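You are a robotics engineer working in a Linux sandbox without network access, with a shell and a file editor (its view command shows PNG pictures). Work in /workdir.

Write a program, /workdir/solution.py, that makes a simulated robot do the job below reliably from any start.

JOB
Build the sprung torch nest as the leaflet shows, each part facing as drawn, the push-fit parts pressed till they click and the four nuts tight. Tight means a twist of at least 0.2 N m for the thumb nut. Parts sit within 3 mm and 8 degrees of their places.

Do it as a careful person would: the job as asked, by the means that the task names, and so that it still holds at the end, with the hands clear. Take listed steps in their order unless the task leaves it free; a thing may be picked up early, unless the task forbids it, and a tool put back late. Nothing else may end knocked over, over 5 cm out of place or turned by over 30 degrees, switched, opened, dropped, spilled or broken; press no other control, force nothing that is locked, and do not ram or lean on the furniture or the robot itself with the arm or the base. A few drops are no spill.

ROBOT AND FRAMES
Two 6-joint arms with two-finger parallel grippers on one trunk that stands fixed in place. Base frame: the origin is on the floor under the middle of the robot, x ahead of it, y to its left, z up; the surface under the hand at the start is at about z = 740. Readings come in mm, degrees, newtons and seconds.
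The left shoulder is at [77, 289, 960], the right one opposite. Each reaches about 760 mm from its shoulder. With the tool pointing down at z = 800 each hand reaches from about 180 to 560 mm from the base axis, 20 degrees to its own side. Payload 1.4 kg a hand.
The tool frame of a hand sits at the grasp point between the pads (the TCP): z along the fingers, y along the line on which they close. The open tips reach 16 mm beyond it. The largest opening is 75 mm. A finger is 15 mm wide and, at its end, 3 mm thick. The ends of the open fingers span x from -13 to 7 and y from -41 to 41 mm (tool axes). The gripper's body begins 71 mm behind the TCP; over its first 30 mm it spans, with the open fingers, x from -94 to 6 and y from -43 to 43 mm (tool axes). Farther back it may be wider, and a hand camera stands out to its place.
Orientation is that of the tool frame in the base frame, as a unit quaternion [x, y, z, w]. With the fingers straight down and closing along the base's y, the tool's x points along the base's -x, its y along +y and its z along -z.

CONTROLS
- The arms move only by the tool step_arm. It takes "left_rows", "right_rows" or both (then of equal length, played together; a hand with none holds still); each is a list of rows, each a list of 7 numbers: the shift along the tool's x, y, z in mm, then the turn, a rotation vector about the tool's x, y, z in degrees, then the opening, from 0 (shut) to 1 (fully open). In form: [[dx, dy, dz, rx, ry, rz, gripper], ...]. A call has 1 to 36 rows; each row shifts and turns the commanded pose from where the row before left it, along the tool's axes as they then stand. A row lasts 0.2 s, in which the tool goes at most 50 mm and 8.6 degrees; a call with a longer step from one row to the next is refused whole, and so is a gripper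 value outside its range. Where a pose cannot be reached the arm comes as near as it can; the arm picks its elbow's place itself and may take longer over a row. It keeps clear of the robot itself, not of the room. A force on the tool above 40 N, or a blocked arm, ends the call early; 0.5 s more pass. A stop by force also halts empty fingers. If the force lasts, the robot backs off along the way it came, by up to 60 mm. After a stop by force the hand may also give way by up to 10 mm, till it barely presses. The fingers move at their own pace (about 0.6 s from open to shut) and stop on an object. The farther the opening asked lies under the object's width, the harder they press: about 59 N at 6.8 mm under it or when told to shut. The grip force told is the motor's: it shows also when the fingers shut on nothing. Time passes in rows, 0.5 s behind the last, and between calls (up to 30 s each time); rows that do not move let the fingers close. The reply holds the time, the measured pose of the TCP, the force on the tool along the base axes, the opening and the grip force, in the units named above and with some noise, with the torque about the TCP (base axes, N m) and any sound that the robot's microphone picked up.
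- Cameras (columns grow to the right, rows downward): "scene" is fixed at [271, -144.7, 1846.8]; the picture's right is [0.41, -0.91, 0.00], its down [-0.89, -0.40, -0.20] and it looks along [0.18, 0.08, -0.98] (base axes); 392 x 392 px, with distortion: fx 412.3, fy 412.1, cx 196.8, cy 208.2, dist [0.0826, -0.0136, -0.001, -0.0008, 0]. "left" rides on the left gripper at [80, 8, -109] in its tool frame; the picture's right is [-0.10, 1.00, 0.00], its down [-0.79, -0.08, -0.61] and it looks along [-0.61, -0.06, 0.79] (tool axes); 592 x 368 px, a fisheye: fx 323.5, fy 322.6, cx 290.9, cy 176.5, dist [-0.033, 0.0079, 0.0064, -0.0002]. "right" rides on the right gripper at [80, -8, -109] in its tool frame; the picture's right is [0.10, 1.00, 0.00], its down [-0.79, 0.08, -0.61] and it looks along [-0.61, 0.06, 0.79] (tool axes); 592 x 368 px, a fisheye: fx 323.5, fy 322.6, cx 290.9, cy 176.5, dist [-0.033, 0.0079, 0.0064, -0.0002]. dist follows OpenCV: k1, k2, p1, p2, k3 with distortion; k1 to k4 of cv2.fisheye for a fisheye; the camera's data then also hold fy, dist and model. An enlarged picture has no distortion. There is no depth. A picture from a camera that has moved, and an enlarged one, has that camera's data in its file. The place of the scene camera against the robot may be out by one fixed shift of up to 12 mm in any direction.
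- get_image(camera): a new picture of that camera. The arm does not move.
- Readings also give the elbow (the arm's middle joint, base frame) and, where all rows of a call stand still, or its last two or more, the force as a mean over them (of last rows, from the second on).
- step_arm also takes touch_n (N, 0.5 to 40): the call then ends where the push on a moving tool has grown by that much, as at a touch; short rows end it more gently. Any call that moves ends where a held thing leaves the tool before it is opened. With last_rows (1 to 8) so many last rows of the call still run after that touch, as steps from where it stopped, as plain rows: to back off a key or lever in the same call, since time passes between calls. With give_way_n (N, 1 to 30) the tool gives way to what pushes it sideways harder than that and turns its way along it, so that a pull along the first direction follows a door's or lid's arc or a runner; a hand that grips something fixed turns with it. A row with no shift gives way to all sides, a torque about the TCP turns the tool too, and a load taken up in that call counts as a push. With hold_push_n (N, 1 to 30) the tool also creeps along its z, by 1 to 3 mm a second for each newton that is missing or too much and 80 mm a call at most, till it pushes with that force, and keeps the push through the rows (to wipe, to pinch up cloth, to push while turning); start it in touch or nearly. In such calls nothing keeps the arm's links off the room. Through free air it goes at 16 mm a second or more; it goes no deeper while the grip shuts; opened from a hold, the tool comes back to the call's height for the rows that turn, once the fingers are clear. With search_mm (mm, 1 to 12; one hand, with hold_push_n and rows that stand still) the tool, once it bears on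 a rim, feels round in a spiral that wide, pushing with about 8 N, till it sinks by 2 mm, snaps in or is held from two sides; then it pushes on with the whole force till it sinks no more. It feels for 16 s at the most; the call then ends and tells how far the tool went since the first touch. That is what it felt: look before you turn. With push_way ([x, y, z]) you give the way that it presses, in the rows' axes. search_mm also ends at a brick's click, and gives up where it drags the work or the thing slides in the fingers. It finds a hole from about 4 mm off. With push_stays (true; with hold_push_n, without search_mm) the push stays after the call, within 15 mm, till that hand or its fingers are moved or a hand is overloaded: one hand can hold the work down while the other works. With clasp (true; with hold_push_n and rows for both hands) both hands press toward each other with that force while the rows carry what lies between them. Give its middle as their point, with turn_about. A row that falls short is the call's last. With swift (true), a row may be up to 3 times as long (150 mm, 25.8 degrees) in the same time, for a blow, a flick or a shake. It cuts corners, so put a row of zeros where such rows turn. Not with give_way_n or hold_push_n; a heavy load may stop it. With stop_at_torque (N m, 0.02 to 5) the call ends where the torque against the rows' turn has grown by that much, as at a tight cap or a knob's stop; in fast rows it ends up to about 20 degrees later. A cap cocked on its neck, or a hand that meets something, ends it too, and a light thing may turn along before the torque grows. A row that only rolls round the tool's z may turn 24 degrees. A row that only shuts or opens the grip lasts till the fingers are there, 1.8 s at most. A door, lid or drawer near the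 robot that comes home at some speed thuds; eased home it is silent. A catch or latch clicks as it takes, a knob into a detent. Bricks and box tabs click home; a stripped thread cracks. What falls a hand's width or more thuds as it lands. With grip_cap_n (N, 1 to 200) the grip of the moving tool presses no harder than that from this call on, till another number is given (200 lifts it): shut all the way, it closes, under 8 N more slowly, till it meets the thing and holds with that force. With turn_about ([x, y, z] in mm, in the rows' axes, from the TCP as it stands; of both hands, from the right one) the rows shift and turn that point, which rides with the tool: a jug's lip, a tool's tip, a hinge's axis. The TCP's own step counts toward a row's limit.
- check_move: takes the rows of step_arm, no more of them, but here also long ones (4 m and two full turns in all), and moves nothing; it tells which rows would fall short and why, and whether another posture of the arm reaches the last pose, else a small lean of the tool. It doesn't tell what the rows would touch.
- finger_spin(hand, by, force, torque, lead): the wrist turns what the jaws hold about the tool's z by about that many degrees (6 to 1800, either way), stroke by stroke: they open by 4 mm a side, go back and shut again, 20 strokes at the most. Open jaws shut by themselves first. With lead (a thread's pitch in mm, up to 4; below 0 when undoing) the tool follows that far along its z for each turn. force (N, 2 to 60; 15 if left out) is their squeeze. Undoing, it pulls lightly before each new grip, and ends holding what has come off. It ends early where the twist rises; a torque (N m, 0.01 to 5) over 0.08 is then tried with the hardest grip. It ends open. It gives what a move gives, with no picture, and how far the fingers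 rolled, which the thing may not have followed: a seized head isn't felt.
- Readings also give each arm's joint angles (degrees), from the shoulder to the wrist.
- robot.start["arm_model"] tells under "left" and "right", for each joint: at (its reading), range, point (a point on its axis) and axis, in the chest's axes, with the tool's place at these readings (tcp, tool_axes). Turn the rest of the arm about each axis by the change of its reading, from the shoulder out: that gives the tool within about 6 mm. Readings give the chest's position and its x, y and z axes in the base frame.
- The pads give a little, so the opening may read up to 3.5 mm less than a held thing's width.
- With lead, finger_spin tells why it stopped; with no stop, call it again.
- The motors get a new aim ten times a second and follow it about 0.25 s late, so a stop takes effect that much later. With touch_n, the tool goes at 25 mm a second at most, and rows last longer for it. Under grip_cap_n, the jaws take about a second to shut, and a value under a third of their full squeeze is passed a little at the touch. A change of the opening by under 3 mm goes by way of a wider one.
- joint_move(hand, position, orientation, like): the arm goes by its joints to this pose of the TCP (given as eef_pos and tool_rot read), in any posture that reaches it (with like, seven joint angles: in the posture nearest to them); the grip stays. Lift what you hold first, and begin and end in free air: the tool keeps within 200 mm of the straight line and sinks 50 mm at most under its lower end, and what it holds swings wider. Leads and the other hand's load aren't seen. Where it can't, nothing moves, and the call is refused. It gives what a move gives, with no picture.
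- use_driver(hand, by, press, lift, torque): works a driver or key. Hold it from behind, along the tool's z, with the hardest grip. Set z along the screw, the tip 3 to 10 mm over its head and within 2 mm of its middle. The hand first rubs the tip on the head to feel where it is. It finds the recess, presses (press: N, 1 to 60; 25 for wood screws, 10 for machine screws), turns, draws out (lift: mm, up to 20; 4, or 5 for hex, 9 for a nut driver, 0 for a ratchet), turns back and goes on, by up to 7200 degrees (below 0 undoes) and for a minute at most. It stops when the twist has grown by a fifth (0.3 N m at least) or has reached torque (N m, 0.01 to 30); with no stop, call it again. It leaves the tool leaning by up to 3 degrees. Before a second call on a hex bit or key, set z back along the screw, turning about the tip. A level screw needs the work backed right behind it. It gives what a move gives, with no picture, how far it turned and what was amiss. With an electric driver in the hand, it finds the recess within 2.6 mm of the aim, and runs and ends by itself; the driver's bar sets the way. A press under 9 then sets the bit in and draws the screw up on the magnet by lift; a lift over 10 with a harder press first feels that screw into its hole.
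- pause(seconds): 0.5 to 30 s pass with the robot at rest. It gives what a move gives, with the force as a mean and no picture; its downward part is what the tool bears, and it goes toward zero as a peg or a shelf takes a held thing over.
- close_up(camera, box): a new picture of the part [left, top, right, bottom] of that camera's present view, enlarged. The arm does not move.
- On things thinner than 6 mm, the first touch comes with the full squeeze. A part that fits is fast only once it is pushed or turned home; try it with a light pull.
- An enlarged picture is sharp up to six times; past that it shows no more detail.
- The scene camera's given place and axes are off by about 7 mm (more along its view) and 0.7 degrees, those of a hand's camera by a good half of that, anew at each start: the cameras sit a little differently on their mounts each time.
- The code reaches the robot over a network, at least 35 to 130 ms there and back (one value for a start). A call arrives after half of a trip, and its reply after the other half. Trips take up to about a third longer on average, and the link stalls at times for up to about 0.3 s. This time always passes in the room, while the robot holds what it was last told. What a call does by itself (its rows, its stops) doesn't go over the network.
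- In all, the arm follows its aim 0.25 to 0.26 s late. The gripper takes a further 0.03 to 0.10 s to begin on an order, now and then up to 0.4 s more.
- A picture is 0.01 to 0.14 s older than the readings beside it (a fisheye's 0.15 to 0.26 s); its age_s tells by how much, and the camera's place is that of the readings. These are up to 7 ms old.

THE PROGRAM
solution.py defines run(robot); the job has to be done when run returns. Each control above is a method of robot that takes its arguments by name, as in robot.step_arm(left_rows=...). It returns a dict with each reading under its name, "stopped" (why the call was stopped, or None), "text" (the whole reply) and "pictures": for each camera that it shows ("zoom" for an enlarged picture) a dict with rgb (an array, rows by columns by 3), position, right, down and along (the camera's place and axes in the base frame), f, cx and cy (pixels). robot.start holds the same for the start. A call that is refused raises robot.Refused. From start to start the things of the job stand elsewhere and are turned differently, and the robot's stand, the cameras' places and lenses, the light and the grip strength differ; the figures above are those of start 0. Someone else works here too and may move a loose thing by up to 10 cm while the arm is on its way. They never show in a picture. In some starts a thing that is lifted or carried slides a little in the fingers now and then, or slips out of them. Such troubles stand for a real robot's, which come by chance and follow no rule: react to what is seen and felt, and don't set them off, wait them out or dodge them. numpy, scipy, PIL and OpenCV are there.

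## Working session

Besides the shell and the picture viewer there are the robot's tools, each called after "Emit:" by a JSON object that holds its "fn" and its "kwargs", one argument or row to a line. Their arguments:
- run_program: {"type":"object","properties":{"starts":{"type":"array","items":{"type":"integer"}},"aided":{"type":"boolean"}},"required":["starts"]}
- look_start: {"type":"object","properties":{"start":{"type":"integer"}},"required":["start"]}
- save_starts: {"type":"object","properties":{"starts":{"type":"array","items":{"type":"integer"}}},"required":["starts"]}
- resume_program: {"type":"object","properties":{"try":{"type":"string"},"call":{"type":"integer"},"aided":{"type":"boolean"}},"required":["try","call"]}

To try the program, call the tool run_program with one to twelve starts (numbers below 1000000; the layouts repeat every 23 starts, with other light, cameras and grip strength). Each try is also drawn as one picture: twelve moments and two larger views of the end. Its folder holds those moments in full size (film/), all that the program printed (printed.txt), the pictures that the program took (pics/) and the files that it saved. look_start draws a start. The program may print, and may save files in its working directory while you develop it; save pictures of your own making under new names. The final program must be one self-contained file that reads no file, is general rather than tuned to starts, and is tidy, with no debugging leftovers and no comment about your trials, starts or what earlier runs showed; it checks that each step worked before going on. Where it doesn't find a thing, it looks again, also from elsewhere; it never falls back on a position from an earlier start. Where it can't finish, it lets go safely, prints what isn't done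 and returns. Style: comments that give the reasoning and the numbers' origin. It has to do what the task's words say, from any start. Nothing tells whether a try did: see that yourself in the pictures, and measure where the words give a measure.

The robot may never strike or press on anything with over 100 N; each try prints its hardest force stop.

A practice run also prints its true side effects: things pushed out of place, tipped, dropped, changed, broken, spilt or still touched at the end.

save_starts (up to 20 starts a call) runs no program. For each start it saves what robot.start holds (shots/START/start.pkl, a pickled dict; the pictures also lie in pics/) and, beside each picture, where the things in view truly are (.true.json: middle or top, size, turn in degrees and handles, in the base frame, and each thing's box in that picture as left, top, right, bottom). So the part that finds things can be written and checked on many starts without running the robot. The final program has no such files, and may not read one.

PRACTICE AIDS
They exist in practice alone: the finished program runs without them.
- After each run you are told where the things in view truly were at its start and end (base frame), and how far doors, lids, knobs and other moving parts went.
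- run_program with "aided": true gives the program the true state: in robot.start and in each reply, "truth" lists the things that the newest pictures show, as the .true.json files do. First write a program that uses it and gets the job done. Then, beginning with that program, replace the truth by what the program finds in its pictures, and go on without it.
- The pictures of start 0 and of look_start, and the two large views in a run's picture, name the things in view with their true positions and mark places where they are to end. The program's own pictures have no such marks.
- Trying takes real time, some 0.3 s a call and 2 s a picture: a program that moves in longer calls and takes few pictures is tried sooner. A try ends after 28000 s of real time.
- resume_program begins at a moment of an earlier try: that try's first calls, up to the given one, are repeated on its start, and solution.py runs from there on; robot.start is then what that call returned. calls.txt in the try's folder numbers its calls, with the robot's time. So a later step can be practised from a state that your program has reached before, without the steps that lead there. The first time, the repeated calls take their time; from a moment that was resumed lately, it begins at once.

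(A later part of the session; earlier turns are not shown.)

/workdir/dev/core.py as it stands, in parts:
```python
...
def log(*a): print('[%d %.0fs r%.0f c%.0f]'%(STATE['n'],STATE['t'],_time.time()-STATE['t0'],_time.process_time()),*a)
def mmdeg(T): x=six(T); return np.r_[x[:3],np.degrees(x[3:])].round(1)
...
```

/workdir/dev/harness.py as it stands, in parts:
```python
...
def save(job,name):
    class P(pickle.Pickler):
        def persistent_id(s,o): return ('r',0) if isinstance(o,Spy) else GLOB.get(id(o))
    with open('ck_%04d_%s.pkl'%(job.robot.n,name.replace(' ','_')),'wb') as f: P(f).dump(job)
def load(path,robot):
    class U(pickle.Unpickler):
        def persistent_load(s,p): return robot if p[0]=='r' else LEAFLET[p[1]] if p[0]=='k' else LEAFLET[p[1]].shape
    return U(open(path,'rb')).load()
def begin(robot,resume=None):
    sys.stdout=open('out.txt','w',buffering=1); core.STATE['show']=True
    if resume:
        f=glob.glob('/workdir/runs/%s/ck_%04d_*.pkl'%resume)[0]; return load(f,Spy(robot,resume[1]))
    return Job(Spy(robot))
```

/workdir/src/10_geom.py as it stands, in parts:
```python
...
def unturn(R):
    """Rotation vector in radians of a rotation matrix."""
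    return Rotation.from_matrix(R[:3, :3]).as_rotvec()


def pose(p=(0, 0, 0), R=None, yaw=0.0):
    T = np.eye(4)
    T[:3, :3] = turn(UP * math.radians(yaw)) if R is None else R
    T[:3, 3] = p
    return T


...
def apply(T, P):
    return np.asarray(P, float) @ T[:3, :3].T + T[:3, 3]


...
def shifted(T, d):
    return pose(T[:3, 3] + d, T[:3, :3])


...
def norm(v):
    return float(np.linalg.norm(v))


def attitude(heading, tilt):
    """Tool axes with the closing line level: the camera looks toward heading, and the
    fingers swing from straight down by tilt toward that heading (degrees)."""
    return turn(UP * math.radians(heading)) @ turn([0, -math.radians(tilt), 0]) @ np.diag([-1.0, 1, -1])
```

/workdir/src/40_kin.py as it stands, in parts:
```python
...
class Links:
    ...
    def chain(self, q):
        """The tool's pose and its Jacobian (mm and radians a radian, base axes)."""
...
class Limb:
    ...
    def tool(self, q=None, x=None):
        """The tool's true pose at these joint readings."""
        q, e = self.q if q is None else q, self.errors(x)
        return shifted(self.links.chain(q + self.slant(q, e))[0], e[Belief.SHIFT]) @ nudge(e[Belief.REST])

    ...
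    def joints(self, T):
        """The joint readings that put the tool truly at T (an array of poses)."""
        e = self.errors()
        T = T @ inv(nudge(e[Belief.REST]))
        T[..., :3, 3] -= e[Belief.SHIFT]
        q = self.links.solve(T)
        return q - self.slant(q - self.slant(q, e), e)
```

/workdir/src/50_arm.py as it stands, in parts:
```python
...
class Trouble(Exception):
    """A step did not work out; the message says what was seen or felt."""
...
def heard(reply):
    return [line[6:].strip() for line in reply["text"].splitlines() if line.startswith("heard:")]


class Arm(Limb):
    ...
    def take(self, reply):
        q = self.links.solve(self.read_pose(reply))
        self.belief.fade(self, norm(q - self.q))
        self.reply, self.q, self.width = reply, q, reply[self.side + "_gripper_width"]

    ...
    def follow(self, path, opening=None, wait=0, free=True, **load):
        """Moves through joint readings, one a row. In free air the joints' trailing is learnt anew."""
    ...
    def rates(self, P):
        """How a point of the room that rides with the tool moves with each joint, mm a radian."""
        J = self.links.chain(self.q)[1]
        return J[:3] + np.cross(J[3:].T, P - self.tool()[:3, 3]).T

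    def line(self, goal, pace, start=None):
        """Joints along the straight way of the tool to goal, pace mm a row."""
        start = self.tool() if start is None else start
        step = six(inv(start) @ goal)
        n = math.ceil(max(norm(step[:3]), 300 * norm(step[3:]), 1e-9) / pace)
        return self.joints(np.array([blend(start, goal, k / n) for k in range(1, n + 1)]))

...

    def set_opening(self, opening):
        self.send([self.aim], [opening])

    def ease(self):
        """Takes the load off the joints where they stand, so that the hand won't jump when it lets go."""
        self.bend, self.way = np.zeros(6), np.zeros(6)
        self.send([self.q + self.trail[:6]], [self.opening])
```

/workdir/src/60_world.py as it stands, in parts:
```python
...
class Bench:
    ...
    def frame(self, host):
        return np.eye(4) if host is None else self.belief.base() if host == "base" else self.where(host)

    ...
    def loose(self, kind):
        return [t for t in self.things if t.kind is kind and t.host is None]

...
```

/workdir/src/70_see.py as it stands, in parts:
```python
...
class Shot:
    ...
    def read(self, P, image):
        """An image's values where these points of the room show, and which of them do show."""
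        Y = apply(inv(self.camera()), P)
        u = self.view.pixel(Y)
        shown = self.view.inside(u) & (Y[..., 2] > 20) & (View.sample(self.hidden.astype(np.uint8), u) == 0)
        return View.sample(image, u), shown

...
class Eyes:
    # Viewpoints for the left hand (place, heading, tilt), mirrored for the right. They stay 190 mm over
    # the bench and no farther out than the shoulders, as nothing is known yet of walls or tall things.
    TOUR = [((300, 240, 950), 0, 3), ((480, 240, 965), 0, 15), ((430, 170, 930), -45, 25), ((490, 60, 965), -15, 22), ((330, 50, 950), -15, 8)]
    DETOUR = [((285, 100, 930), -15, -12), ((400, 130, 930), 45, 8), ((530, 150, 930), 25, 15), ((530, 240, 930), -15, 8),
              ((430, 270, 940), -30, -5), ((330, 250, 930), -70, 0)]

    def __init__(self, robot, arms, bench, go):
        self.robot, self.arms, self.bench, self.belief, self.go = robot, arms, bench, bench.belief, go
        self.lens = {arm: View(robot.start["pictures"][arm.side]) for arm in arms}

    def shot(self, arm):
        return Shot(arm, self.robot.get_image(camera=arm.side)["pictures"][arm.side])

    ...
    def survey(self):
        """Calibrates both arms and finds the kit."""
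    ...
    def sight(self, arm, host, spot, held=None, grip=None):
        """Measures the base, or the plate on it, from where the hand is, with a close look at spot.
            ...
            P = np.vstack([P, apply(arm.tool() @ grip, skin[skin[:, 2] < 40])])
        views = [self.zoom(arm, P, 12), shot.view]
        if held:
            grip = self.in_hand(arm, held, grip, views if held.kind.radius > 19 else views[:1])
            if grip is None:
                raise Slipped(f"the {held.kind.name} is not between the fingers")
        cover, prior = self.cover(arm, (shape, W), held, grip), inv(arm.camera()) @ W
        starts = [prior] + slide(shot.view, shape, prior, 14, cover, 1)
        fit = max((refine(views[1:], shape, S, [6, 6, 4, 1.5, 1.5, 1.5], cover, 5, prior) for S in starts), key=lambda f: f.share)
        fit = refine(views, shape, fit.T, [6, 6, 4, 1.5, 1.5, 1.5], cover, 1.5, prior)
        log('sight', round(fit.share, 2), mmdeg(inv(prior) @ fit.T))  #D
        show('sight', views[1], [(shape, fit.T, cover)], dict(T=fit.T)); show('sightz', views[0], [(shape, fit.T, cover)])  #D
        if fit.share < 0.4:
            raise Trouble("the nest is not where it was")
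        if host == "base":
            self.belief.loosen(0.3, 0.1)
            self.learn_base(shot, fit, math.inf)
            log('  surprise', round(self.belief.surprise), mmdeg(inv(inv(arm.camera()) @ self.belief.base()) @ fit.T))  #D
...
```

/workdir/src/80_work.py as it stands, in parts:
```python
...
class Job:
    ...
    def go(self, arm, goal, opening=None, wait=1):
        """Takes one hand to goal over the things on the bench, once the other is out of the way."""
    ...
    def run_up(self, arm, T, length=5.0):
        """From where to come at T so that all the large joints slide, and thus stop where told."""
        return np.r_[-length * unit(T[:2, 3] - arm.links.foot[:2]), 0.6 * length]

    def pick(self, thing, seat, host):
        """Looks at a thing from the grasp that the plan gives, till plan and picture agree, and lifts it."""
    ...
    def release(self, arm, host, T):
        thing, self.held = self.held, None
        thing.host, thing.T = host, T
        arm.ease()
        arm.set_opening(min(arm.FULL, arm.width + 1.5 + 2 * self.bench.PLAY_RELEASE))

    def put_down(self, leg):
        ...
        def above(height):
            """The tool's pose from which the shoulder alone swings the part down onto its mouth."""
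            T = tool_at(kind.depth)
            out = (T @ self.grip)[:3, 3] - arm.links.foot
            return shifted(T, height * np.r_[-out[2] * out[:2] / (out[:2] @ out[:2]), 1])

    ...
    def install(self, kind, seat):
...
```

```bash
cd /workdir; cat src/80_work.py dev/core.py dev/harness.py dev/data.py dev/t2.py dev/t5.py dev/mont.py; ls runs
```

```text
# ---------------------------------------------------------------- picking and fitting

class Job:
    def __init__(self, robot):
        self.robot, self.belief = robot, Belief()
        self.arms = [Arm(robot, side, self.belief) for side in ("left", "right")]
        self.bench = Bench(self.arms, self.belief)
        self.eyes = Eyes(robot, self.arms, self.bench, self.go)
        self.held = self.grip = None
        self.plate = None

    def go(self, arm, goal, opening=None, wait=1):
        """Takes one hand to goal over the things on the bench, once the other is out of the way."""
        for other in self.arms:
            if other is not arm and norm(other.tool()[:3, 3] - parking(other.side)[:3, 3]) > 40:
                other.follow(self.bench.route(other, parking(other.side), other.opening))
        opening = arm.opening if opening is None else opening
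        path = self.bench.route(arm, goal, arm.width if self.held else max(opening, arm.width), self.held, self.grip)
        arm.follow(path, opening, wait)

    def run_up(self, arm, T, length=5.0):
        """From where to come at T so that all the large joints slide, and thus stop where told."""
        return np.r_[-length * unit(T[:2, 3] - arm.links.foot[:2]), 0.6 * length]

    def pick(self, thing, seat, host):
        """Looks at a thing from the grasp that the plan gives, till plan and picture agree, and lifts it."""
        kind, bench = thing.kind, self.bench
        for _ in range(4):
            leg = bench.plan(thing, seat, host)
            arm = leg.arm
            opening = min(arm.FULL, leg.width + 2 * bench.PLAY_OPEN + kind.radius * math.sin(math.radians(abs(leg.skew))) * (kind is not PLATE))
            log('leg', kind.name, arm.side, 'last' if leg.last else leg.end[:2, 3], describe(arm, thing.T @ leg.grasp), describe(arm, (bench.frame(host) if leg.last else np.eye(4)) @ leg.end @ leg.grasp))  #D
            goal = thing.T @ pose(yaw=leg.skew) @ leg.grasp
            back = goal[:3, 0] * [1, 1, 0]
            hover = shifted(goal, UP * (bench.HOVER + (0 if thing.looked_at else 8)) + 8 * unit(back))
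            if arm.miss(hover) > 16:
                self.go(arm, hover, min(arm.FULL, opening + 14))
            before, known = thing.T, thing.looked_at
            if not self.eyes.locate(arm, thing):
                raise Trouble(f"the {kind.name} is not where it was seen")
            if norm(thing.T[:3, 3] - before[:3, 3]) < 10 and (known or not kind.faced):
                break
        goal = thing.T @ pose(yaw=leg.skew) @ leg.grasp
        arm.follow(arm.line(shifted(goal, UP * 12 + 7 * unit(back)), 8), opening)
        arm.follow(arm.line(goal, 3))
        log('  at grasp', mmdeg(inv(goal) @ arm.tool()), (arm.tool() - goal)[:3, 3])  #D
        if arm.miss(goal) > 2.2:
            arm.follow(arm.line(shifted(goal, UP * 4 + 5 * unit(back)), 4))
            arm.follow(arm.line(goal, 1.5))
            log('  at grasp', mmdeg(inv(goal) @ arm.tool()), (arm.tool() - goal)[:3, 3])  #D
        arm.set_opening(0)
        log('  width', arm.width, leg.width)  #D
        if abs(arm.width + 1.5 - leg.width) > 3.5:
            raise Trouble(f"the fingers did not close on the {kind.name}")
        self.held, self.grip = thing, inv(arm.tool()) @ thing.T @ pose(yaw=leg.skew)
        self.grip[1, 3] = inv(leg.grasp)[1, 3]          # the pads have centred it
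        return leg

    def release(self, arm, host, T):
        thing, self.held = self.held, None
        thing.host, thing.T = host, T
        arm.ease()
        arm.set_opening(min(arm.FULL, arm.width + 1.5 + 2 * self.bench.PLAY_RELEASE))

    def put_down(self, leg):
        arm, thing = leg.arm, self.held
        self.go(arm, shifted(leg.end @ inv(self.grip), UP * 14))
        self.grip = self.eyes.in_hand(arm, thing, self.grip)
        if self.grip is None:
            raise Slipped(f"the {thing.kind.name} is not between the fingers")
        goal = leg.end @ inv(self.grip)
        arm.follow(arm.line(shifted(goal, -UP * 4), 3), free=False, force=-3 * UP)
        T = arm.tool() @ self.grip
        log('  put down', mmdeg(inv(leg.end) @ T))  #D
        self.release(arm, None, pose(T[:3, 3], yaw=yaw_of(T)))

    def fit(self, leg, seat, host):
        arm, thing, kind = leg.arm, self.held, self.held.kind
        spot = apply(seat, [(0, 0, kind.depth), (0, 0, max(0, kind.depth - 20))])

        def tool_at(height):
            return self.bench.frame(host) @ shifted(leg.end, UP * height) @ inv(self.grip)

        def offset():
            return inv(leg.end) @ inv(self.bench.frame(host)) @ arm.tool() @ self.grip

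        def look():
            self.grip = self.eyes.sight(arm, host, spot, thing, self.grip)

        def above(height):
            """The tool's pose from which the shoulder alone swings the part down onto its mouth."""
            T = tool_at(kind.depth)
            out = (T @ self.grip)[:3, 3] - arm.links.foot
            return shifted(T, height * np.r_[-out[2] * out[:2] / (out[:2] @ out[:2]), 1])

        self.go(arm, above(11))
        for attempt in range(4):
            for k in range(10):
                look()
                P, mouth = (arm.tool() @ self.grip)[:3, 3], (tool_at(kind.depth) @ self.grip)[:3, 3]
                rates = arm.rates(P)[:, [1, 3, 4]]
                turns = np.linalg.solve(rates, mouth - P)
                miss, clear = mouth - P - rates[:, 0] * (mouth - P)[2] / rates[2, 0], -rates[2, 0] * turns[0]
                log('  aim', k, 'miss', miss[:2], 'clear', round(clear, 1), mmdeg(offset()), np.degrees(turns))  #D
                if norm(miss) < 0.4 + 0.05 * k and norm(unturn(offset())) < 0.05:
                    break
                if norm(miss) > 6 or not 2 < clear < 18 or norm(unturn(offset())) > 0.04:
                    arm.follow(arm.line(above(8), 2))
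                else:
                    wanted = np.linalg.norm(rates[:, 1:], axis=0) * np.abs(turns[1:]) > 0.25
                    arm.inch(np.r_[0, 0, 0, turns[1:] * wanted, 0])
            arm.sounds.clear()
            arm.inch(np.eye(6)[1] * (P[2] - mouth[2] + 7) / -rates[2, 0], 3 + int(clear / 2.5))
            log('  dipped', mmdeg(offset()), 'of', kind.depth, arm.reply[arm.side + '_wrist_force'], arm.sounds)  #D
            look()
            log('  seen', mmdeg(offset()), 'of', kind.depth)  #D
            if offset()[2, 3] < kind.depth - 2:
                break
            arm.follow(arm.line(above(8), 3))
        else:
            raise Trouble(f"the {kind.name} does not go on")
        arm.follow(arm.line(tool_at(-1), 5 if kind.depth > 20 else 2), free=False, force=-3 * UP)
        log('  down', mmdeg(offset()), arm.reply[arm.side + '_wrist_force'], arm.sounds)  #D
        if kind.clicks:
            for force in (6, 9, 12, 15, 18, 21, 24):
                if arm.sounds or np.abs(arm.rates(P)[2] * force / arm.STIFF).max() > math.radians(8.7):
                    break
                arm.follow([arm.q] * 2, free=False, force=-force * UP)
                log('  pressed', force, mmdeg(offset()), arm.reply[arm.side + '_wrist_force'], arm.sounds)  #D
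        arm.ease()
        look()
        log('  seated', mmdeg(offset()))  #D
        self.release(arm, host, seat.copy())
        arm.follow(arm.line(shifted(arm.tool(), UP * (kind.depth + 10)), 12))

    def install(self, kind, seat):
        host = self.plate if kind.on_plate else "base"
        target = (self.bench.frame(host) @ seat)[:3, 3]
        thing = min(self.bench.loose(kind), key=lambda t: norm(t.T[:3, 3] - target))
        for _ in range(4):
            leg = self.pick(thing, seat, host)
            if leg.last:
                self.fit(leg, seat, host)
                if kind is PLATE:
                    self.plate = thing
                return
            self.put_down(leg)
import glob,os,pickle,sys
_d=os.path.dirname(os.path.abspath(__file__))
for _f in sorted(glob.glob(_d+'/../src/*.py')):
    exec(compile(open(_f).read(),_f,'exec'))
from mont import mont
np.set_printoptions(precision=2,suppress=True,linewidth=170)
def draw(view,items,scale=1,crop=None,flip=True):
    im=np.clip(view.rgb[:,:,::-1],0,255).astype(np.uint8).copy()
    if scale!=1: im=cv2.resize(im,None,fx=scale,fy=scale,interpolation=cv2.INTER_CUBIC)
    for it in items:
        sh,T=it[:2]; cover=it[2] if len(it)>2 else ()
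        _,u,n,_,_=view.trace(sh,T,cover,300)
        for x,y in np.round((u+.5)*scale-.5).astype(int): im[y,x]=(255,0,255)
    return im[::-1,::-1].copy() if flip else im
import time as _time
STATE=dict(t=0,n=0,k=0,show=False,t0=_time.time())
def log(*a): print('[%d %.0fs r%.0f c%.0f]'%(STATE['n'],STATE['t'],_time.time()-STATE['t0'],_time.process_time()),*a)
def mmdeg(T): x=six(T); return np.r_[x[:3],np.degrees(x[3:])].round(1)
def describe(arm,T):
    z=T[:3,2]; y=T[:3,1]; h=math.degrees(math.atan2(-y[0],y[1])); t=math.degrees(math.atan2(z[0]*math.cos(math.radians(h))+z[1]*math.sin(math.radians(h)),-z[2]))
    return '(%.0f,%.0f) h%.0f t%.0f q%s'%(T[0,3],T[1,3],h,t,np.degrees(arm.joints(T[None])[0]).round().astype(int))
def show(name,view,items,data=None):
    if not STATE['show']: return
    os.makedirs('dbg',exist_ok=True); base='dbg/%04d_%s'%(STATE['n'],name)
    cv2.imwrite(base+'.jpg',draw(view,items),[1,85])
    if data is not None: pickle.dump(data,open(base+'.pkl','wb'))
from core import *
import core,time,io,traceback
class Spy:
    def __init__(s,robot,n=0): s.r=robot; s.start=robot.start; s.n=n; s.last=robot.start; s.f=open('texts.txt','w',buffering=1)
    def __getattr__(s,k):
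        def call(**a):
            s.n+=1; r=getattr(s.r,k)(**a); s.last=r; core.STATE['t']=r.get('time',core.STATE['t']); core.STATE['n']=s.n
            s.f.write('#%d %s %s\n%s\n'%(s.n,k,{x:(len(v) if x.endswith('rows') else v) for x,v in a.items()},r['text'])); return r
        return call
GLOB={id(k):('k',i) for i,k in enumerate(LEAFLET)}; GLOB.update({id(k.shape):('s',i) for i,k in enumerate(LEAFLET)})
def save(job,name):
    class P(pickle.Pickler):
        def persistent_id(s,o): return ('r',0) if isinstance(o,Spy) else GLOB.get(id(o))
    with open('ck_%04d_%s.pkl'%(job.robot.n,name.replace(' ','_')),'wb') as f: P(f).dump(job)
def load(path,robot):
    class U(pickle.Unpickler):
        def persistent_load(s,p): return robot if p[0]=='r' else LEAFLET[p[1]] if p[0]=='k' else LEAFLET[p[1]].shape
    return U(open(path,'rb')).load()
def begin(robot,resume=None):
    sys.stdout=open('out.txt','w',buffering=1); core.STATE['show']=True
    if resume:
        f=glob.glob('/workdir/runs/%s/ck_%04d_*.pkl'%resume)[0]; return load(f,Spy(robot,resume[1]))
    return Job(Spy(robot))
from core import *
import json
def pictures(run):
    d='/workdir/runs/%s/'%run
    calls=[l.split() for l in open(d+'texts.txt') if l.startswith('#')]
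    ns=[int(c[0][1:]) for c in calls if c[1] in('get_image','close_up')]
    fs=[f for f in sorted(glob.glob(d+'pics/*.png'),key=lambda f:int(os.path.basename(f).split('_')[0])) if not os.path.basename(f).startswith('000')]
    assert len(ns)==len(fs),(len(ns),len(fs))
    return dict(zip(ns,fs))
def view(f):
    p=json.load(open(f[:-4]+'.json')); p['rgb']=cv2.imread(f)[:,:,::-1]; return View(p)
KIND={k.name:k for k in LEAFLET}
def sights(run):
    P=pictures(run); out=[]
    for f in sorted(glob.glob('/workdir/runs/%s/dbg/*_sight.pkl'%run)):
        n=int(os.path.basename(f)[:4]); s=pickle.load(open(f,'rb')); h=f.replace('_sight','_hand')
        h=pickle.load(open(h,'rb')) if os.path.exists(h) else None
        out.append(dict(run=run,n=n,whole=view(P[n-1]),zoom=view(P[n]),B=s['T'],hand=h,s=s))
    return out
def cover_of(d,held=True):
    h=d['hand']; return [(gripper_shape(h['width']),inv(h['mount']))]+([(KIND[h['kind']].shape,h['T'])] if held else [])
from core import *
import time
from see1 import RUNS
class R:
    def __init__(s,d): s.start=d['start']
for run in RUNS[:int(sys.argv[1])]:
    d=pickle.load(open(f'../runs/{run}/data.pkl','rb')); job=Job(R(d)); arms={a.side:a for a in job.arms}
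    def tour(v):
        out=[]
        for h,q,w,p,_ in d['pics']: a=arms[h]; a.q=q; a.width=w; out.append(Shot(a,p))
        return out
    job.eyes.tour=tour; job.eyes.survey(); b=job.bench
    for kind in LEAFLET:
        for seat in kind.seats:
            host=job.plate if kind.on_plate else 'base'; target=(b.frame(host)@seat)[:3,3]
            if not b.loose(kind): print('MISSING',kind.name); continue
            th=min(b.loose(kind),key=lambda t:norm(t.T[:3,3]-target)); th.looked_at=True
            for k in range(3):
                t0=time.time()
                try: leg=b.plan(th,seat,host)
                except Trouble as e: print(e); break
                a=leg.arm; print(kind.name,a.side,leg.last,describe(a,th.T@leg.grasp),describe(a,(b.frame(host) if leg.last else np.eye(4))@leg.end@leg.grasp),'%.1fs'%(time.time()-t0))
                if leg.last: break
                th.T=leg.end
            th.host,th.T=host,seat
            if kind is PLATE: job.plate=th
from data import *
for run,ns in (('021_start1',(59,68,86,95)),('021_start11',(54,60,84,111,126,141))):
  for d in sights(run):
    if d['n'] not in ns: continue
    cov=cover_of(d); k=KIND[d['hand']['kind']]
    f=refine([d['whole']],BASE,d['B']@pose((0,0,-1.3)),[6,6,4,1.5,1.5,1.5],cov,10)
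    g=refine([d['whole'],d['zoom']],BASE,f.T,[6,6,4,1.5,1.5,1.5],cov,1.2)
    h=refine([d['zoom']],k.shape,d['hand']['T'],[30,30,30,30,30,3 if k is SWITCH else .1],cov[:1],2)
    ray=unit(inv(g.T)[:3,:3]@h.T[:3,3])
    print(run,d['n'],round(f.share,2),round(g.share,2),mmdeg(inv(f.T)@g.T),'part',round(h.share,2),mmdeg(inv(g.T)@h.T),'ray',ray)
    if d['n'] in (59,84): cv2.imwrite('../v/c%d.png'%d['n'],draw(d['zoom'],[(k.shape,h.T,cov[:1]),(BASE,g.T,cov)],1.6))
mont(['../v/c59.png','../v/c84.png'],'../v/a.png',2)
import sys, cv2, numpy as np
def mont(files, out, cols=3, scale=1.0, label=True):
    ims=[]
    for f in files:
        im=cv2.imread(f) if isinstance(f,str) else f
        if scale!=1: im=cv2.resize(im,None,fx=scale,fy=scale,interpolation=cv2.INTER_CUBIC if scale>1 else cv2.INTER_AREA)
        if label and isinstance(f,str): cv2.putText(im,f.split('/')[-1][:-4],(3,12),0,0.4,(0,0,255),1)
        ims.append(im)
    h=max(i.shape[0] for i in ims); w=max(i.shape[1] for i in ims)
    rows=(len(ims)+cols-1)//cols
    M=np.zeros((rows*h,cols*w,3),np.uint8)
    for k,im in enumerate(ims):
        M[k//cols*h:k//cols*h+im.shape[0],k%cols*w:k%cols*w+im.shape[1]]=im
    cv2.imwrite(out,M)
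if __name__=='__main__':
    mont(sys.argv[4:],sys.argv[1],int(sys.argv[2]),float(sys.argv[3]))
002_start0
003_start1
004_start1
005_start10
005_start4
005_start5
005_start7
006_start1
007_start1
007_start5
008_start1
009_start1
010_start1
010_start5
011_start1
011_start5
012_start1
013_start1
013_start5
014_start1
014_start5
015_start0
015_start10
015_start2
015_start3
015_start4
015_start7
015_start9
016_start0
016_start1
016_start10
016_start11
016_start2
016_start5
016_start6
016_start8
017_start1
017_start11
018_start1
018_start11
019_start1
020_start1
021_start0
021_start1
021_start11
022_start1
```

```bash
cd /workdir; grep -l "search_mm" runs/*/calls.txt runs/*/texts.txt 2>/dev/null; grep -l "hold_push" runs/*/calls.txt runs/*/texts.txt 2>/dev/null; ls runs/021_start1; head -c 1500 runs/021_start1/calls.txt; cat solution.py; ls start0 start0/pics
```

```text
calls.txt
ck_0021_survey.pkl
dbg
film
film.png
out.txt
pics
printed.txt
solution.py
texts.txt
1 3.4 s step_arm
2 3.4 s get_image
3 6.2 s step_arm
4 6.3 s get_image
5 8.9 s step_arm
6 8.9 s get_image
7 12.0 s step_arm
8 12.0 s get_image
9 14.4 s step_arm
10 14.5 s get_image
11 16.9 s step_arm
12 18.5 s step_arm
13 18.5 s get_image
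14 21.3 s step_arm
15 21.4 s get_image
16 24.0 s step_arm
17 24.1 s get_image
18 27.1 s step_arm
19 27.1 s get_image
20 29.5 s step_arm
21 29.6 s get_image
22 47.7 s step_arm
23 52.3 s step_arm
24 52.3 s close_up
25 59.7 s step_arm
26 59.8 s close_up
27 61.0 s step_arm
28 62.6 s step_arm
29 63.5 s step_arm
30 64.9 s step_arm
31 65.9 s step_arm
32 70.3 s step_arm
33 70.4 s close_up
34 72.4 s step_arm
35 73.1 s step_arm
36 74.4 s step_arm
37 79.3 s step_arm
38 83.5 s step_arm
39 83.5 s close_up
40 84.7 s step_arm
41 86.3 s step_arm
42 87.2 s step_arm
43 88.8 s step_arm
44 89.8 s step_arm
45 96.5 s step_arm
46 96.6 s get_image
47 96.6 s close_up
48 98.7 s step_arm
49 98.8 s get_image
50 98.8 s close_up
51 100.7 s step_arm
52 100.7 s get_image
53 100.8 s close_up
54 102.9 s step_arm
55 103.0 s get_image
56 103.0 s close_up
57 105.8 s step_arm
58 105.9 s get_image
59 106.0 s close_up
60 108.4 s step_arm
61 108.5 s get_image
62 108.5 s close_up
63 110.7 s step_arm
64 110.7 s get_image
65 110.8 s close_up
66 113.5 s step_arm
67 113.6 s get_image
68 113.7 s close_up
69 116.0 s step_arm
70 116.1 s get_image
71 116.2 s close_up
72 118.3 s step_arm
73 118.4 s get_image
74 118.5 s close_up
75 120.7 s step_arm
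76 120.8 s get_image
77 120.8 s close_up
78 1import sys; sys.path.insert(0,'/workdir/dev')
from harness import *
def run(robot):
    job=begin(robot,('018_start1',21))
    try:
        b=job.belief; out=[]
        plate=job.bench.loose(PLATE)[0]
        for arm,name,W,shape,views,spots in ((job.arms[1],'base',b.base(),BASE,[((0,0,30),90,45),((0,0,45),120,20),((30,-20,75),70,10)],
                 [(0,0,20),(-52,0,24),(52,0,24),(-86,-34,20),(86,-34,70),(86,34,70),(-105,-50,8),(-105,50,14),(105,50,14),(24,-52,8)]),
                (job.arms[0],'plate',plate.T,PLATE.shape,[((0,0,25),None,45),((0,-10,50),None,35)],
                 [(0,0,12),(0,22,10),(0,-22,10),(-52,0,16),(52,0,14),(-90,-38,8),(90,38,8),(90,-38,8),(-90,38,8)])):
            for p,h,t in views:
                goal=W@pose(p)@grasp(10,h,t) if h else pose(apply(W,p))@grasp(10,-15,t)
                print(describe(arm,goal)); job.go(arm,goal,60,wait=3)
                shot=job.eyes.shot(arm); fit=shot.search(shape,W,25); Wn=shot.camera()@fit.T; print(fit.share)
                zs=[job.eyes.zoom(arm,apply(Wn,[s]),50 if name=='base' else 62) for s in spots if shot.read(apply(Wn,[s]),shot.view.rgb)[1][0]]
                out.append((name,shot.view,zs,fit.T,arm.width,arm.mount()))
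        pickle.dump(out,open('views.pkl','wb'))
    except Exception: traceback.print_exc(file=sys.stdout)
start0:
pics

start0/pics:
000_left.json
000_left.png
000_right.json
000_right.png
000_scene.json
000_scene.png
```

```bash
cd /workdir; cat runs/021_start1/out.txt | cut -c1-200 | tail -75
```

```text
[50 99s r126 c25]   aim 1 miss [1.64 0.75] clear 10.8 [-0.8  2.  15.7  1.9  0.   0.5] [ 1.24 -0.42 -0.02]
[53 101s r130 c25] in hand limit switch 0.7 [ 0.  -0.4 -0.1 -1.4  0.2 -0.4]
[53 101s r131 c26] sight 0.63 [ 0.4 -1.4  0.7 -0.3 -0.1 -0.1]
[53 101s r131 c26]   surprise 11 [ 0.  -0.1  0.1 -0.1 -0.  -0. ]
[53 101s r131 c26]   aim 2 miss [-1.62 -0.62] clear 9.7 [-2.1  5.1 15.3  1.3  0.6  0.2] [ 1.1   0.41 -0.01]
[56 103s r135 c26] in hand limit switch 0.71 [-0.   0.4  0.1  1.3 -0.2  0.3]
[56 103s r135 c27] sight 0.6 [-0.2 -0.2  0.2  0.1 -0.1 -0. ]
[56 103s r135 c27]   surprise 2 [-0. -0.  0.  0. -0. -0.]
[56 103s r135 c27]   aim 3 miss [-0.34  0.16] clear 9.6 [-1.3  3.7 14.8  2.3  0.2  0.5] [ 1.09  0.06 -0.08]
[57 106s r138 c27]   dipped [-0.3  2.7  7.   1.6 -0.2  0.4] of 5.199999999999999 [-5.5, -1.8, 4.5] []
[59 106s r141 c27] in hand limit switch 0.7 [-0.1 -0.3  0.2 -0.2  0.1  0.2]
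[59 106s r141 c28] sight 0.62 [ 0.6 -0.8  0.5 -1.2 -0.   0.1]
[59 106s r141 c28]   surprise 54 [ 0.1 -0.4  0.1 -0.5 -0.   0. ]
[59 106s r141 c28]   seen [-0.9  2.5  6.8  2.1 -0.1  0.5] of 5.199999999999999
[62 108s r146 c28] in hand limit switch 0.69 [ 0.1  0.5 -0.2  0.5 -0.2 -0.2]
[62 108s r146 c29] sight 0.62 [-0.4  0.5 -0.4  0.1 -0.  -0.4]
[62 108s r146 c29]   surprise 5 [-0.  0. -0.  0. -0. -0.]
[62 108s r146 c29]   aim 0 miss [-0.02  1.72] clear 8.4 [ 0.5  3.  13.6  0.3 -0.  -0.1] [ 0.96 -0.13 -0.48]
[65 111s r150 c29] in hand limit switch 0.69 [-0.  -0.1  0.1 -0.   0.   0. ]
[65 111s r150 c30] sight 0.66 [-0.3 -0.6  1.4 -0.6  0.1  0.3]
[65 111s r150 c30]   surprise 21 [ 0.  -0.2  0.1 -0.3  0.   0.1]
[65 111s r150 c30]   aim 1 miss [-0.02 -0.18] clear 7.4 [-1.2  2.6 12.6  0.6  0.4 -0. ] [0.85 0.02 0.05]
[66 114s r154 c30]   dipped [-1.   2.4  6.7  0.1  0.2  0. ] of 5.199999999999999 [-7.2, -2.0, 2.8] []
[68 114s r156 c30] in hand limit switch 0.7 [-0.1 -0.4  0.2 -0.4  0.2  0.3]
[68 114s r157 c31] sight 0.63 [ 0.5 -0.7 -0.2 -0.6 -0.   0.1]
[68 114s r157 c31]   surprise 12 [ 0.  -0.2  0.  -0.2 -0.   0. ]
[68 114s r157 c31]   seen [-1.5  2.4  7.1  0.1  0.4  0.2] of 5.199999999999999
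[71 116s r162 c31] in hand limit switch 0.68 [ 0.   0.2 -0.2  0.  -0.   0. ]
[71 116s r162 c32] sight 0.63 [-2.  -0.3  1.8 -0.2  0.2  0.2]
[71 116s r163 c32]   surprise 18 [-0.  -0.1  0.1 -0.1  0.   0. ]
[71 116s r163 c32]   aim 0 miss [0.9  0.57] clear 5.9 [-0.3  1.1 10.9 -0.3 -0.  -0.1] [ 0.67 -0.24 -0.06]
[74 118s r166 c32] in hand limit switch 0.69 [ 0.   0.1  0.1  0.4 -0.2 -0.3]
[74 118s r167 c33] sight 0.62 [ 0.7  0.5 -1.7  0.6 -0.2 -0.2]
[74 118s r167 c33]   surprise 26 [ 0.   0.1 -0.1  0.2 -0.  -0. ]
[74 118s r167 c33]   aim 1 miss [-1.22  0.06] clear 7.3 [-1.   3.8 12.7  0.   0.1 -0.1] [ 0.83  0.26 -0.15]
[77 121s r171 c33] in hand limit switch 0.7 [-0.  -0.1 -0.1 -0.4  0.1  0.2]
[77 121s r172 c34] sight 0.64 [ 0.4 -0.5  1.  -0.8  0.2  0.1]
[77 121s r172 c34]   surprise 28 [ 0.  -0.3  0.1 -0.3  0.   0. ]
[77 121s r172 c34]   aim 2 miss [ 0.84 -0.48] clear 5.5 [-1.3  1.1 10.6 -0.5  0.2 -0. ] [ 0.64 -0.14  0.23]
[80 123s r176 c34] in hand limit switch 0.7 [ 0.   0.1  0.1  0.4 -0.2 -0.3]
[80 123s r177 c35] sight 0.64 [-0.4 -0.4  0.7 -0.3 -0.2 -0.1]
[80 123s r177 c35]   surprise 7 [ 0.  -0.1  0.1 -0.1 -0.1 -0. ]
[80 123s r177 c35]   aim 3 miss [-1.87 -0.83] clear 5.7 [-1.7  4.  11.2  0.6  0.1 -0.4] [0.65 0.47 0.02]
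[83 125s r181 c35] in hand limit switch 0.7 [ 0.  -0.  -0.1 -0.1  0.   0.1]
[83 125s r182 c36] sight 0.62 [-0.4 -0.4  0.2 -0.3  0.2  0.2]
[83 125s r182 c36]   surprise 6 [-0.  -0.1  0.  -0.1  0.1  0.1]
[83 125s r182 c36]   aim 4 miss [-0.26  0.24] clear 5.3 [-0.5  2.2 10.5  0.2 -0.2 -0.4] [ 0.61  0.04 -0.1 ]
[84 128s r185 c36]   dipped [ 0.1  1.6  6.1 -0.2 -0.4 -0.4] of 5.199999999999999 [-1.8, -1.2, 5.7] []
[86 128s r187 c36] in hand limit switch 0.69 [-0.  -0.2  0.  -0.3  0.2  0.2]
[86 128s r187 c37] sight 0.63 [ 0.4 -0.  -0.8  0.3 -0.   0. ]
[86 128s r187 c37]   surprise 4 [ 0.   0.1 -0.   0.1 -0.  -0. ]
[86 128s r187 c37]   seen [-0.4  1.6  6.9 -0.6 -0.1 -0.2] of 5.199999999999999
[89 131s r192 c37] in hand limit switch 0.7 [-0.  -0.1  0.1 -0.   0.1  0.1]
[89 131s r193 c38] sight 0.64 [-1.3 -0.2  1.4  0.  -0.1 -0.1]
[89 131s r193 c38]   surprise 10 [-0.  -0.   0.1  0.  -0.  -0. ]
[89 131s r193 c38]   aim 0 miss [-0.52  0.19] clear 2.2 [-0.2  1.4  7.5 -0.4 -0.1  0.2] [ 0.26  0.1  -0.11]
[92 133s r197 c39] in hand limit switch 0.7 [ 0.   0.1 -0.1  0.  -0.  -0.1]
[92 133s r198 c39] sight 0.62 [ 0.4  0.5 -0.2  0.6  0.3  0.2]
[92 133s r198 c39]   surprise 12 [-0.   0.3 -0.1  0.4  0.1  0.1]
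[92 133s r198 c39]   aim 1 miss [-0.21  0.32] clear 1.7 [ 0.1  0.8  6.9 -0.7 -0.2  0.1] [ 0.2   0.02 -0.11]
[93 135s r200 c39]   dipped [-0.5  1.9  6.6 -0.5 -0.2  0.1] of 5.199999999999999 [-1.0, -1.0, 3.9] []
[95 135s r202 c40] in hand limit switch 0.7 [-0.  -0.1  0.1  0.  -0.  -0. ]
[95 135s r203 c40] sight 0.59 [-0.  -0.2 -0.3  0.4 -0.1  0. ]
[95 135s r203 c40]   surprise 4 [-0.   0.1 -0.   0.2 -0.  -0. ]
[95 135s r203 c40]   seen [-0.5  2.1  7.  -0.7 -0.1  0. ] of 5.199999999999999
Traceback (most recent call last):
  File "solution.py", line 9, in run
    job.install(kind,seat); save(job,kind.name)
    ~~~~~~~~~~~^^^^^^^^^^^
  File "/workdir/dev/../src/80_work.py", line 143, in install
    self.fit(leg, seat, host)
    ~~~~~~~~^^^^^^^^^^^^^^^^^
  File "/workdir/dev/../src/80_work.py", line 121, in fit
    raise Trouble(f"the {kind.name} does not go on")
core.Trouble: the limit switch does not go on
```

```bash
cd /workdir; grep -n "search_mm\|hold_push\|give_way\|finger_spin" runs/*/solution.py dev/*.py | cut -c1-220 | head -20; grep -n "" runs/021_start1/texts.txt | sed -n 1,30p | cut -c1-260
```

```text
1:#1 step_arm {'left_rows': 9}
2:time: 3.4
3:left_eef_pos: [298.9, 239.1, 950.8]
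4:left_tool_rot: [0.002, 1.0, -0.003, 0.025]
5:left_wrist_force: [3.3, -0.5, 1.1]
6:left_mean force: [4.25, -0.07, 1.36]
7:left_moment: [-0.02, 0.01, -0.04]
8:left_gripper_width: 75.2
9:left_finger_force: 0.0
10:left_joint angles: [12.3, 1.5, 0.0, 109.3, 66.3, 90.3, 12.1]
11:left_elbow: [88.4, 293.8, 1225.8]
12:right_eef_pos: [303.1, -251.3, 972.7]
13:right_tool_rot: [0.0, 1.0, 0.004, 0.001]
14:right_wrist_force: [-0.2, 0.4, 0.1]
15:right_mean force: [-0.23, -0.16, 0.1]
16:right_moment: [0.0, -0.02, -0.01]
17:right_gripper_width: 74.8
18:right_finger_force: 0.1
19:right_joint angles: [9.4, 4.0, 0.0, 102.0, 73.8, 89.6, 9.4]
20:right_elbow: [98.6, -294.6, 1225.1]
21:left joints allow a turn about the tool's z of: [140.0, -110.0]
22:chest position: [0.1, 0.1, 959.9]
23:chest axes: [[1.0, 0.0, 0.0], [0.0, 1.0, 0.0], [0.0, 0.0, 1.0]]
24:#2 get_image {'camera': 'left'}
25:taken
26:#3 step_arm {'left_rows': 11}
27:time: 6.2
28:left_eef_pos: [482.5, 240.3, 963.8]
29:left_tool_rot: [-0.003, 0.991, 0.0, 0.134]
30:left_wrist_force: [-5.1, 0.0, -1.5]
```

```bash
cd /workdir; python3 - <<'E'
import re
p='src/70_see.py'; s=open(p).read()
s=s.replace("cover, 5, prior) for S in starts)","cover, 10, prior) for S in starts)").replace("[6, 6, 4, 1.5, 1.5, 1.5], cover, 1.5, prior)","[6, 6, 4, 1.5, 1.5, 1.5], cover, 1.2, prior)")
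open(p,'w').write(s)
E
cat > solution.py <<'E'
import sys; sys.path.insert(0,'/workdir/dev')
from harness import *
def run(robot):
    job=begin(robot,('021_start1',21))
    try:
        kind=SWITCH; seat=kind.seats[0]; thing=job.bench.loose(kind)[0]; host='base'
        while True:
            leg=job.pick(thing,seat,host)
            if leg.last: break
            job.put_down(leg)
        arm=leg.arm
        spot = apply(seat, [(0, 0, kind.depth), (0, 0, max(0, kind.depth - 20))])
        def tool_at(height): return job.bench.frame(host) @ shifted(leg.end, UP * height) @ inv(job.grip)
        def offset(): return inv(leg.end) @ inv(job.bench.frame(host)) @ arm.tool() @ job.grip
        def look(): job.grip = job.eyes.sight(arm, host, spot, thing, job.grip); log('seen',mmdeg(offset()))
        job.go(arm,tool_at(kind.depth+12),wait=3); look()
        arm.follow(arm.line(tool_at(kind.depth+4),1.5),wait=3); look()
        job.leg=leg; save(job,'above')
        way=(arm.tool()[:3,:3].T@-UP).tolist()
        r=job.robot.step_arm(**{arm.side+'_rows':[[0,0,0,0,0,0,0]]*3},hold_push_n=15,search_mm=4,push_way=way)
        arm.take(r); print(r['text']); log(mmdeg(offset())); look()
    except Exception: traceback.print_exc(file=sys.stdout)
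E
cd dev; python3 -c "import core"
```

```text
(no output)
```

Emit:
{"fn": "resume_program", "kwargs": {
  "try": "021_start1",
  "call": 21
}}

```text
start 1: the program ran to its end; ended at 89 s after 30 calls; force stops 0; side effects: nf switch is still touched; picture: runs/023_start1/film.png
truly, at the start (base frame, mm): nest base middle [544.0, -113.0, 779.0], turned -91.0 degrees; die spring middle [379.0, 61.0, 755.0], turned -97.0 degrees; die spring middle [646.0, -22.0, 755.0], turned -93.0 degrees; die spring middle [551.0, 169.0, 755.0], turned -172.0 degrees; die spring middle [402.0, -20.0, 755.0], turned 103.0 degrees; nest plate middle [659.0, 138.0, 751.0], turned -91.0 degrees; guide bush middle [391.0, -169.0, 748.0], turned 155.0 degrees; guide bush middle [447.0, -108.0, 748.0], turned -63.0 degrees; guide bush middle [401.0, -347.0, 748.0], turned 88.0 degrees; guide bush middle [447.0, -319.0, 748.0], turned -106.0 degrees; limit switch middle [457.0, 220.0, 755.0], turned 74.0 degrees; stop buffer middle [448.0, 123.0, 753.0], turned 162.0 degrees; stop buffer middle [455.0, 31.0, 753.0], turned 102.0 degrees; thumb nut middle [652.0, -421.0, 747.0], turned 158.0 degrees; thumb nut middle [291.0, -274.0, 747.0], turned -134.0 degrees; thumb nut middle [459.0, -259.0, 747.0], turned 179.0 degrees
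truly, at the end (base frame, mm): nest base middle [544.0, -113.0, 779.0], turned -91.0 degrees; die spring middle [379.0, 61.0, 755.0], turned -97.0 degrees; die spring middle [646.0, -22.0, 755.0], turned -93.0 degrees; die spring middle [551.0, 169.0, 755.0], turned -172.0 degrees; die spring middle [402.0, -20.0, 755.0], turned 103.0 degrees; nest plate middle [659.0, 138.0, 751.0], turned -91.0 degrees; guide bush middle [391.0, -169.0, 748.0], turned 155.0 degrees; guide bush middle [447.0, -108.0, 748.0], turned -63.0 degrees; guide bush middle [401.0, -347.0, 748.0], turned 88.0 degrees; guide bush middle [447.0, -319.0, 748.0], turned -106.0 degrees; limit switch middle [544.0, -113.0, 773.0], turned -90.0 degrees; stop buffer middle [448.0, 123.0, 753.0], turned 162.0 degrees; stop buffer middle [455.0, 31.0, 753.0], turned 102.0 degrees; thumb nut middle [652.0, -421.0, 747.0], turned 158.0 degrees; thumb nut middle [291.0, -274.0, 747.0], turned -134.0 degrees; thumb nut middle [459.0, -259.0, 747.0], turned 179.0 degrees
```

```bash
cd /workdir; cut -c1-330 runs/023_start1/out.txt | tail -42; ls runs/023_start1/*.pkl
```

```text
[36 57s r44 c5] leg limit switch right last (298,98) h90 t25 q[ 56  45  79  38 -14 -31] (539,-112) h-1 t25 q[22 54 58 47  9 22]
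[39 66s r49 c5] locate limit switch [0.76] [ 0.61  4.34 -0.64] z 3.8 yaw -1 lean 1.4
[41 69s r51 c5]   at grasp [-0.3 -0.9  0.1 -0.  -0.   0. ] [0.93 0.32 0.  ]
[42 70s r52 c5]   width 27.1 28.0
[45 77s r60 c6] in hand limit switch 0.75 [-0.7 -0.4  1.2  0.   0.7  0.5]
[45 77s r60 c6] sight 0.7 [-0.6  2.6  2.7  0.  -0.1 -0.6]
[45 77s r60 c6]   surprise 7 [ 0. -0.  0. -0. -0. -0.]
[45 77s r60 c6] seen [ 1.2 -3.  16.8 -0.1  0.9  0.7]
[48 80s r64 c7] in hand limit switch 0.68 [ 0.5 -1.4  1.2  1.5 -0.7 -0.2]
[48 80s r65 c7] sight 0.7 [-2.7 -0.9  0.4  0.2 -0.   0.3]
[48 80s r65 c7]   surprise 19 [-0.1  0.   0.   0.1 -0.   0. ]
[48 80s r65 c7] seen [ 2.7 -0.5 12.3  1.3 -0.6 -0.4]
time: 89.0
left_eef_pos: [304.0, 266.5, 991.7]
left_tool_rot: [0.003, 0.995, -0.012, 0.097]
left_wrist_force: [0.1, -0.4, 0.6]
left_mean force: [0.65, -0.47, -1.19]
left_moment: [-0.02, 0.01, 0.02]
left_gripper_width: 35.7
left_finger_force: 0.0
left_joint angles: [6.6, -6.4, 0.0, 107.1, 68.1, 89.8, 6.3]
left_elbow: [49.6, 300.8, 1222.2]
right_eef_pos: [543.8, -116.1, 780.8]
right_tool_rot: [0.006, 0.982, -0.008, 0.191]
right_wrist_force: [0.0, 0.3, 0.1]
right_mean force: [-4.14, -0.48, 8.6]
right_moment: [-0.1, -0.17, -0.04]
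right_gripper_width: 27.1
right_finger_force: 50.9
right_joint angles: [22.0, 55.3, 0.0, 69.2, 35.3, 99.0, 21.1]
right_elbow: [280.3, -212.4, 1107.8]
right joints allow a turn about the tool's z of: [100.0, -140.0]
the right tool went since the first touch: [-1.4, 1.9, -6.6]
chest position: [0.1, 0.1, 959.9]
chest axes: [[1.0, 0.0, 0.0], [0.0, 1.0, 0.0], [0.0, 0.0, 1.0]]
heard: snap
stopped in row 3 (right hand): it sank and bears again, or is held from two sides; the commanded pose is now the measured one
[49 89s r72 c7] [ 2.3 -0.5  1.7  0.7  0.1  0.9]
[51 89s r75 c7] in hand limit switch 0.72 [-0.8  2.5 -1.4 -0.   0.9  1.2]
[51 89s r75 c8] sight 0.65 [ 2.2  1.  -0.   0.  -0.1 -0.3]
[51 89s r75 c8]   surprise 14 [ 0.1  0.  -0.   0.  -0.  -0. ]
[51 89s r75 c8] seen [-0.6  1.1  0.3  0.6  1.1  2.3]
runs/023_start1/ck_0048_above.pkl
```

```bash
cd /workdir; python3 - <<'E'
p='src/50_arm.py'; s=open(p).read()
s=s.replace('''    def set_opening(self, opening):''','''    def seek(self, force, spiral):
        """The robot's own search: it presses straight down and feels round till the part sinks."""
        down = -self.links.chain(self.aim)[0][2, :3]
        rows = [[0, 0, 0, 0, 0, 0, self.opening / self.FULL]] * 3
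        reply = self.robot.step_arm(**{self.side + "_rows": rows}, hold_push_n=force, search_mm=spiral, push_way=down.tolist())
        self.take(reply)
        self.sounds += heard(reply)
        self.aim, self.bend, self.way = self.q.copy(), np.zeros(6), np.zeros(6)
        log('  seek', reply['stopped'], [l for l in reply['text'].splitlines() if 'since the first' in l], self.sounds, reply.get(self.side + '_mean force'))  #D

    def set_opening(self, opening):''')
open(p,'w').write(s)
p='src/80_work.py'; s=open(p).read()
a=s.index("        def above(height):"); b=s.index("    def install(")
s=s[:a]+'''        self.go(arm, tool_at(kind.depth + 13), wait=2)
        for attempt in range(4):
            for k in range(5):
                look()
                off = offset()
                log('  aim', k, mmdeg(off), 'clear', round(off[2, 3] - kind.depth, 1))  #D
                if norm(off[:2, 3]) < 1.6 + 0.4 * k and 0 < off[2, 3] - kind.depth < 10 and norm(unturn(off)) < 0.05:
                    break
                arm.follow(arm.line(tool_at(kind.depth + 5), 1.5), wait=2)
            arm.sounds.clear()
            arm.seek(15 if kind.clicks else 8, 4)
            log('  sought', mmdeg(offset()))  #D
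            look()
            log('  seen', mmdeg(offset()), 'of', kind.depth)  #D
            if offset()[2, 3] < kind.depth - 2.5:
                break
            arm.follow(arm.line(tool_at(kind.depth + 9), 3), wait=2)
        else:
            raise Trouble(f"the {kind.name} does not go on")
        if offset()[2, 3] > 2:
            arm.follow(arm.line(tool_at(-1), 4), free=False, force=-3 * UP)
            log('  down', mmdeg(offset()), arm.reply[arm.side + '_wrist_force'], arm.sounds)  #D
        if kind.clicks:
            for force in (9, 12, 15, 18, 21, 24):
                if arm.sounds or np.abs(arm.rates((arm.tool() @ self.grip)[:3, 3])[2] * force / arm.STIFF).max() > math.radians(8.7):
                    break
                arm.follow([arm.q] * 2, free=False, force=-force * UP)
                log('  pressed', force, mmdeg(offset()), arm.reply[arm.side + '_wrist_force'], arm.sounds)  #D
        arm.ease()
        look()
        log('  seated', kind.name, mmdeg(offset()), arm.sounds)  #D
        self.release(arm, host, seat.copy())
        arm.follow(arm.line(shifted(arm.tool(), UP * (kind.depth + 10)), 12))

'''+s[b:]
a=s.index("    def run_up("); b=s.index("    def pick(")
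s=s[:a]+s[b:]
open(p,'w').write(s)
E
cd dev; cat > t10.py <<'E'
from core import *
st=pickle.load(open(sorted(glob.glob('../shots/*/start.pkl'))[0],'rb'))
class R: start=st
job=Job(R)
for v in Eyes.TOUR+Eyes.DETOUR:
    (x,y,z),h,t=v
    print(v,[ (np.degrees(a.joints(pose((x,s*y,z),attitude(s*h,t))[None])[0]).round()) for a,s in zip(job.arms[:1],(1,))])
E
python3 t10.py
```

```text
((300, 240, 950), 0, 3) [array([-12.,   2.,  96.,  80.,  -1., -12.])]
((480, 240, 965), 0, 15) [array([-8., 30., 55., 80., -2., -8.])]
((430, 170, 930), -45, 25) [array([-17.,  15.,  86.,  57.,  11.,  25.])]
((490, 60, 965), -15, 22) [array([-30.,  42.,  37.,  80.,  -5., -14.])]
((330, 50, 950), -15, 8) [array([-41.,  23.,  68.,  81.,  -4., -26.])]
((285, 100, 930), -15, -12) [array([-36.,  26.,  73.,  92.,   4., -21.])]
((400, 130, 930), 45, 8) [array([-24.,  25.,  70.,  82.,  -7., -69.])]
((530, 150, 930), 25, 15) [array([-18.,  54.,  22.,  92., -10., -42.])]
((530, 240, 930), -15, 8) [array([-8., 57., 17., 98.,  1.,  7.])]
((430, 270, 940), -30, -5) [array([-8., 37., 52., 96., -2., 22.])]
((330, 250, 930), -70, 0) [array([-18.,   7.,  95.,  78.,  -0.,  52.])]
```

```bash
cd /workdir; python3 - <<'E'
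p='src/70_see.py'; s=open(p).read()
s=s.replace('''    DETOUR = [((285, 100, 930), -15, -12), ((400, 130, 930), 45, 8), ((530, 150, 930), 25, 15), ((530, 240, 930), -15, 8),
              ((430, 270, 940), -30, -5), ((330, 250, 930), -70, 0)]''','''    DETOUR = [((275, 110, 930), -15, -8), ((400, 130, 930), 45, 8), ((510, 150, 930), 25, 20), ((515, 240, 930), -15, 14),
              ((420, 270, 935), -30, 0), ((330, 250, 930), -70, 0)]''')
open(p,'w').write(s)
E
cd dev; python3 t10.py | tail -6; cd ..; cat > solution.py <<'E'
import sys; sys.path.insert(0,'/workdir/dev')
from harness import *
def run(robot):
    job=begin(robot)
    try:
        job.eyes.survey(); save(job,'survey')
        for kind in LEAFLET[:6]:
            for seat in kind.seats:
                job.install(kind,seat); save(job,kind.name)
    except Exception: traceback.print_exc(file=sys.stdout)
E
cp solution.py dev/stub6.py
```

```text
((275, 110, 930), -15, -8) [array([-37.,  20.,  81.,  87.,   3., -21.])]
((400, 130, 930), 45, 8) [array([-24.,  25.,  70.,  82.,  -7., -69.])]
((510, 150, 930), 25, 20) [array([-20.,  41.,  46.,  79., -14., -43.])]
((515, 240, 930), -15, 14) [array([-8., 41., 46., 79.,  2.,  7.])]
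((420, 270, 935), -30, 0) [array([-7., 29., 64., 87., -0., 23.])]
((330, 250, 930), -70, 0) [array([-18.,   7.,  95.,  78.,  -0.,  52.])]
```

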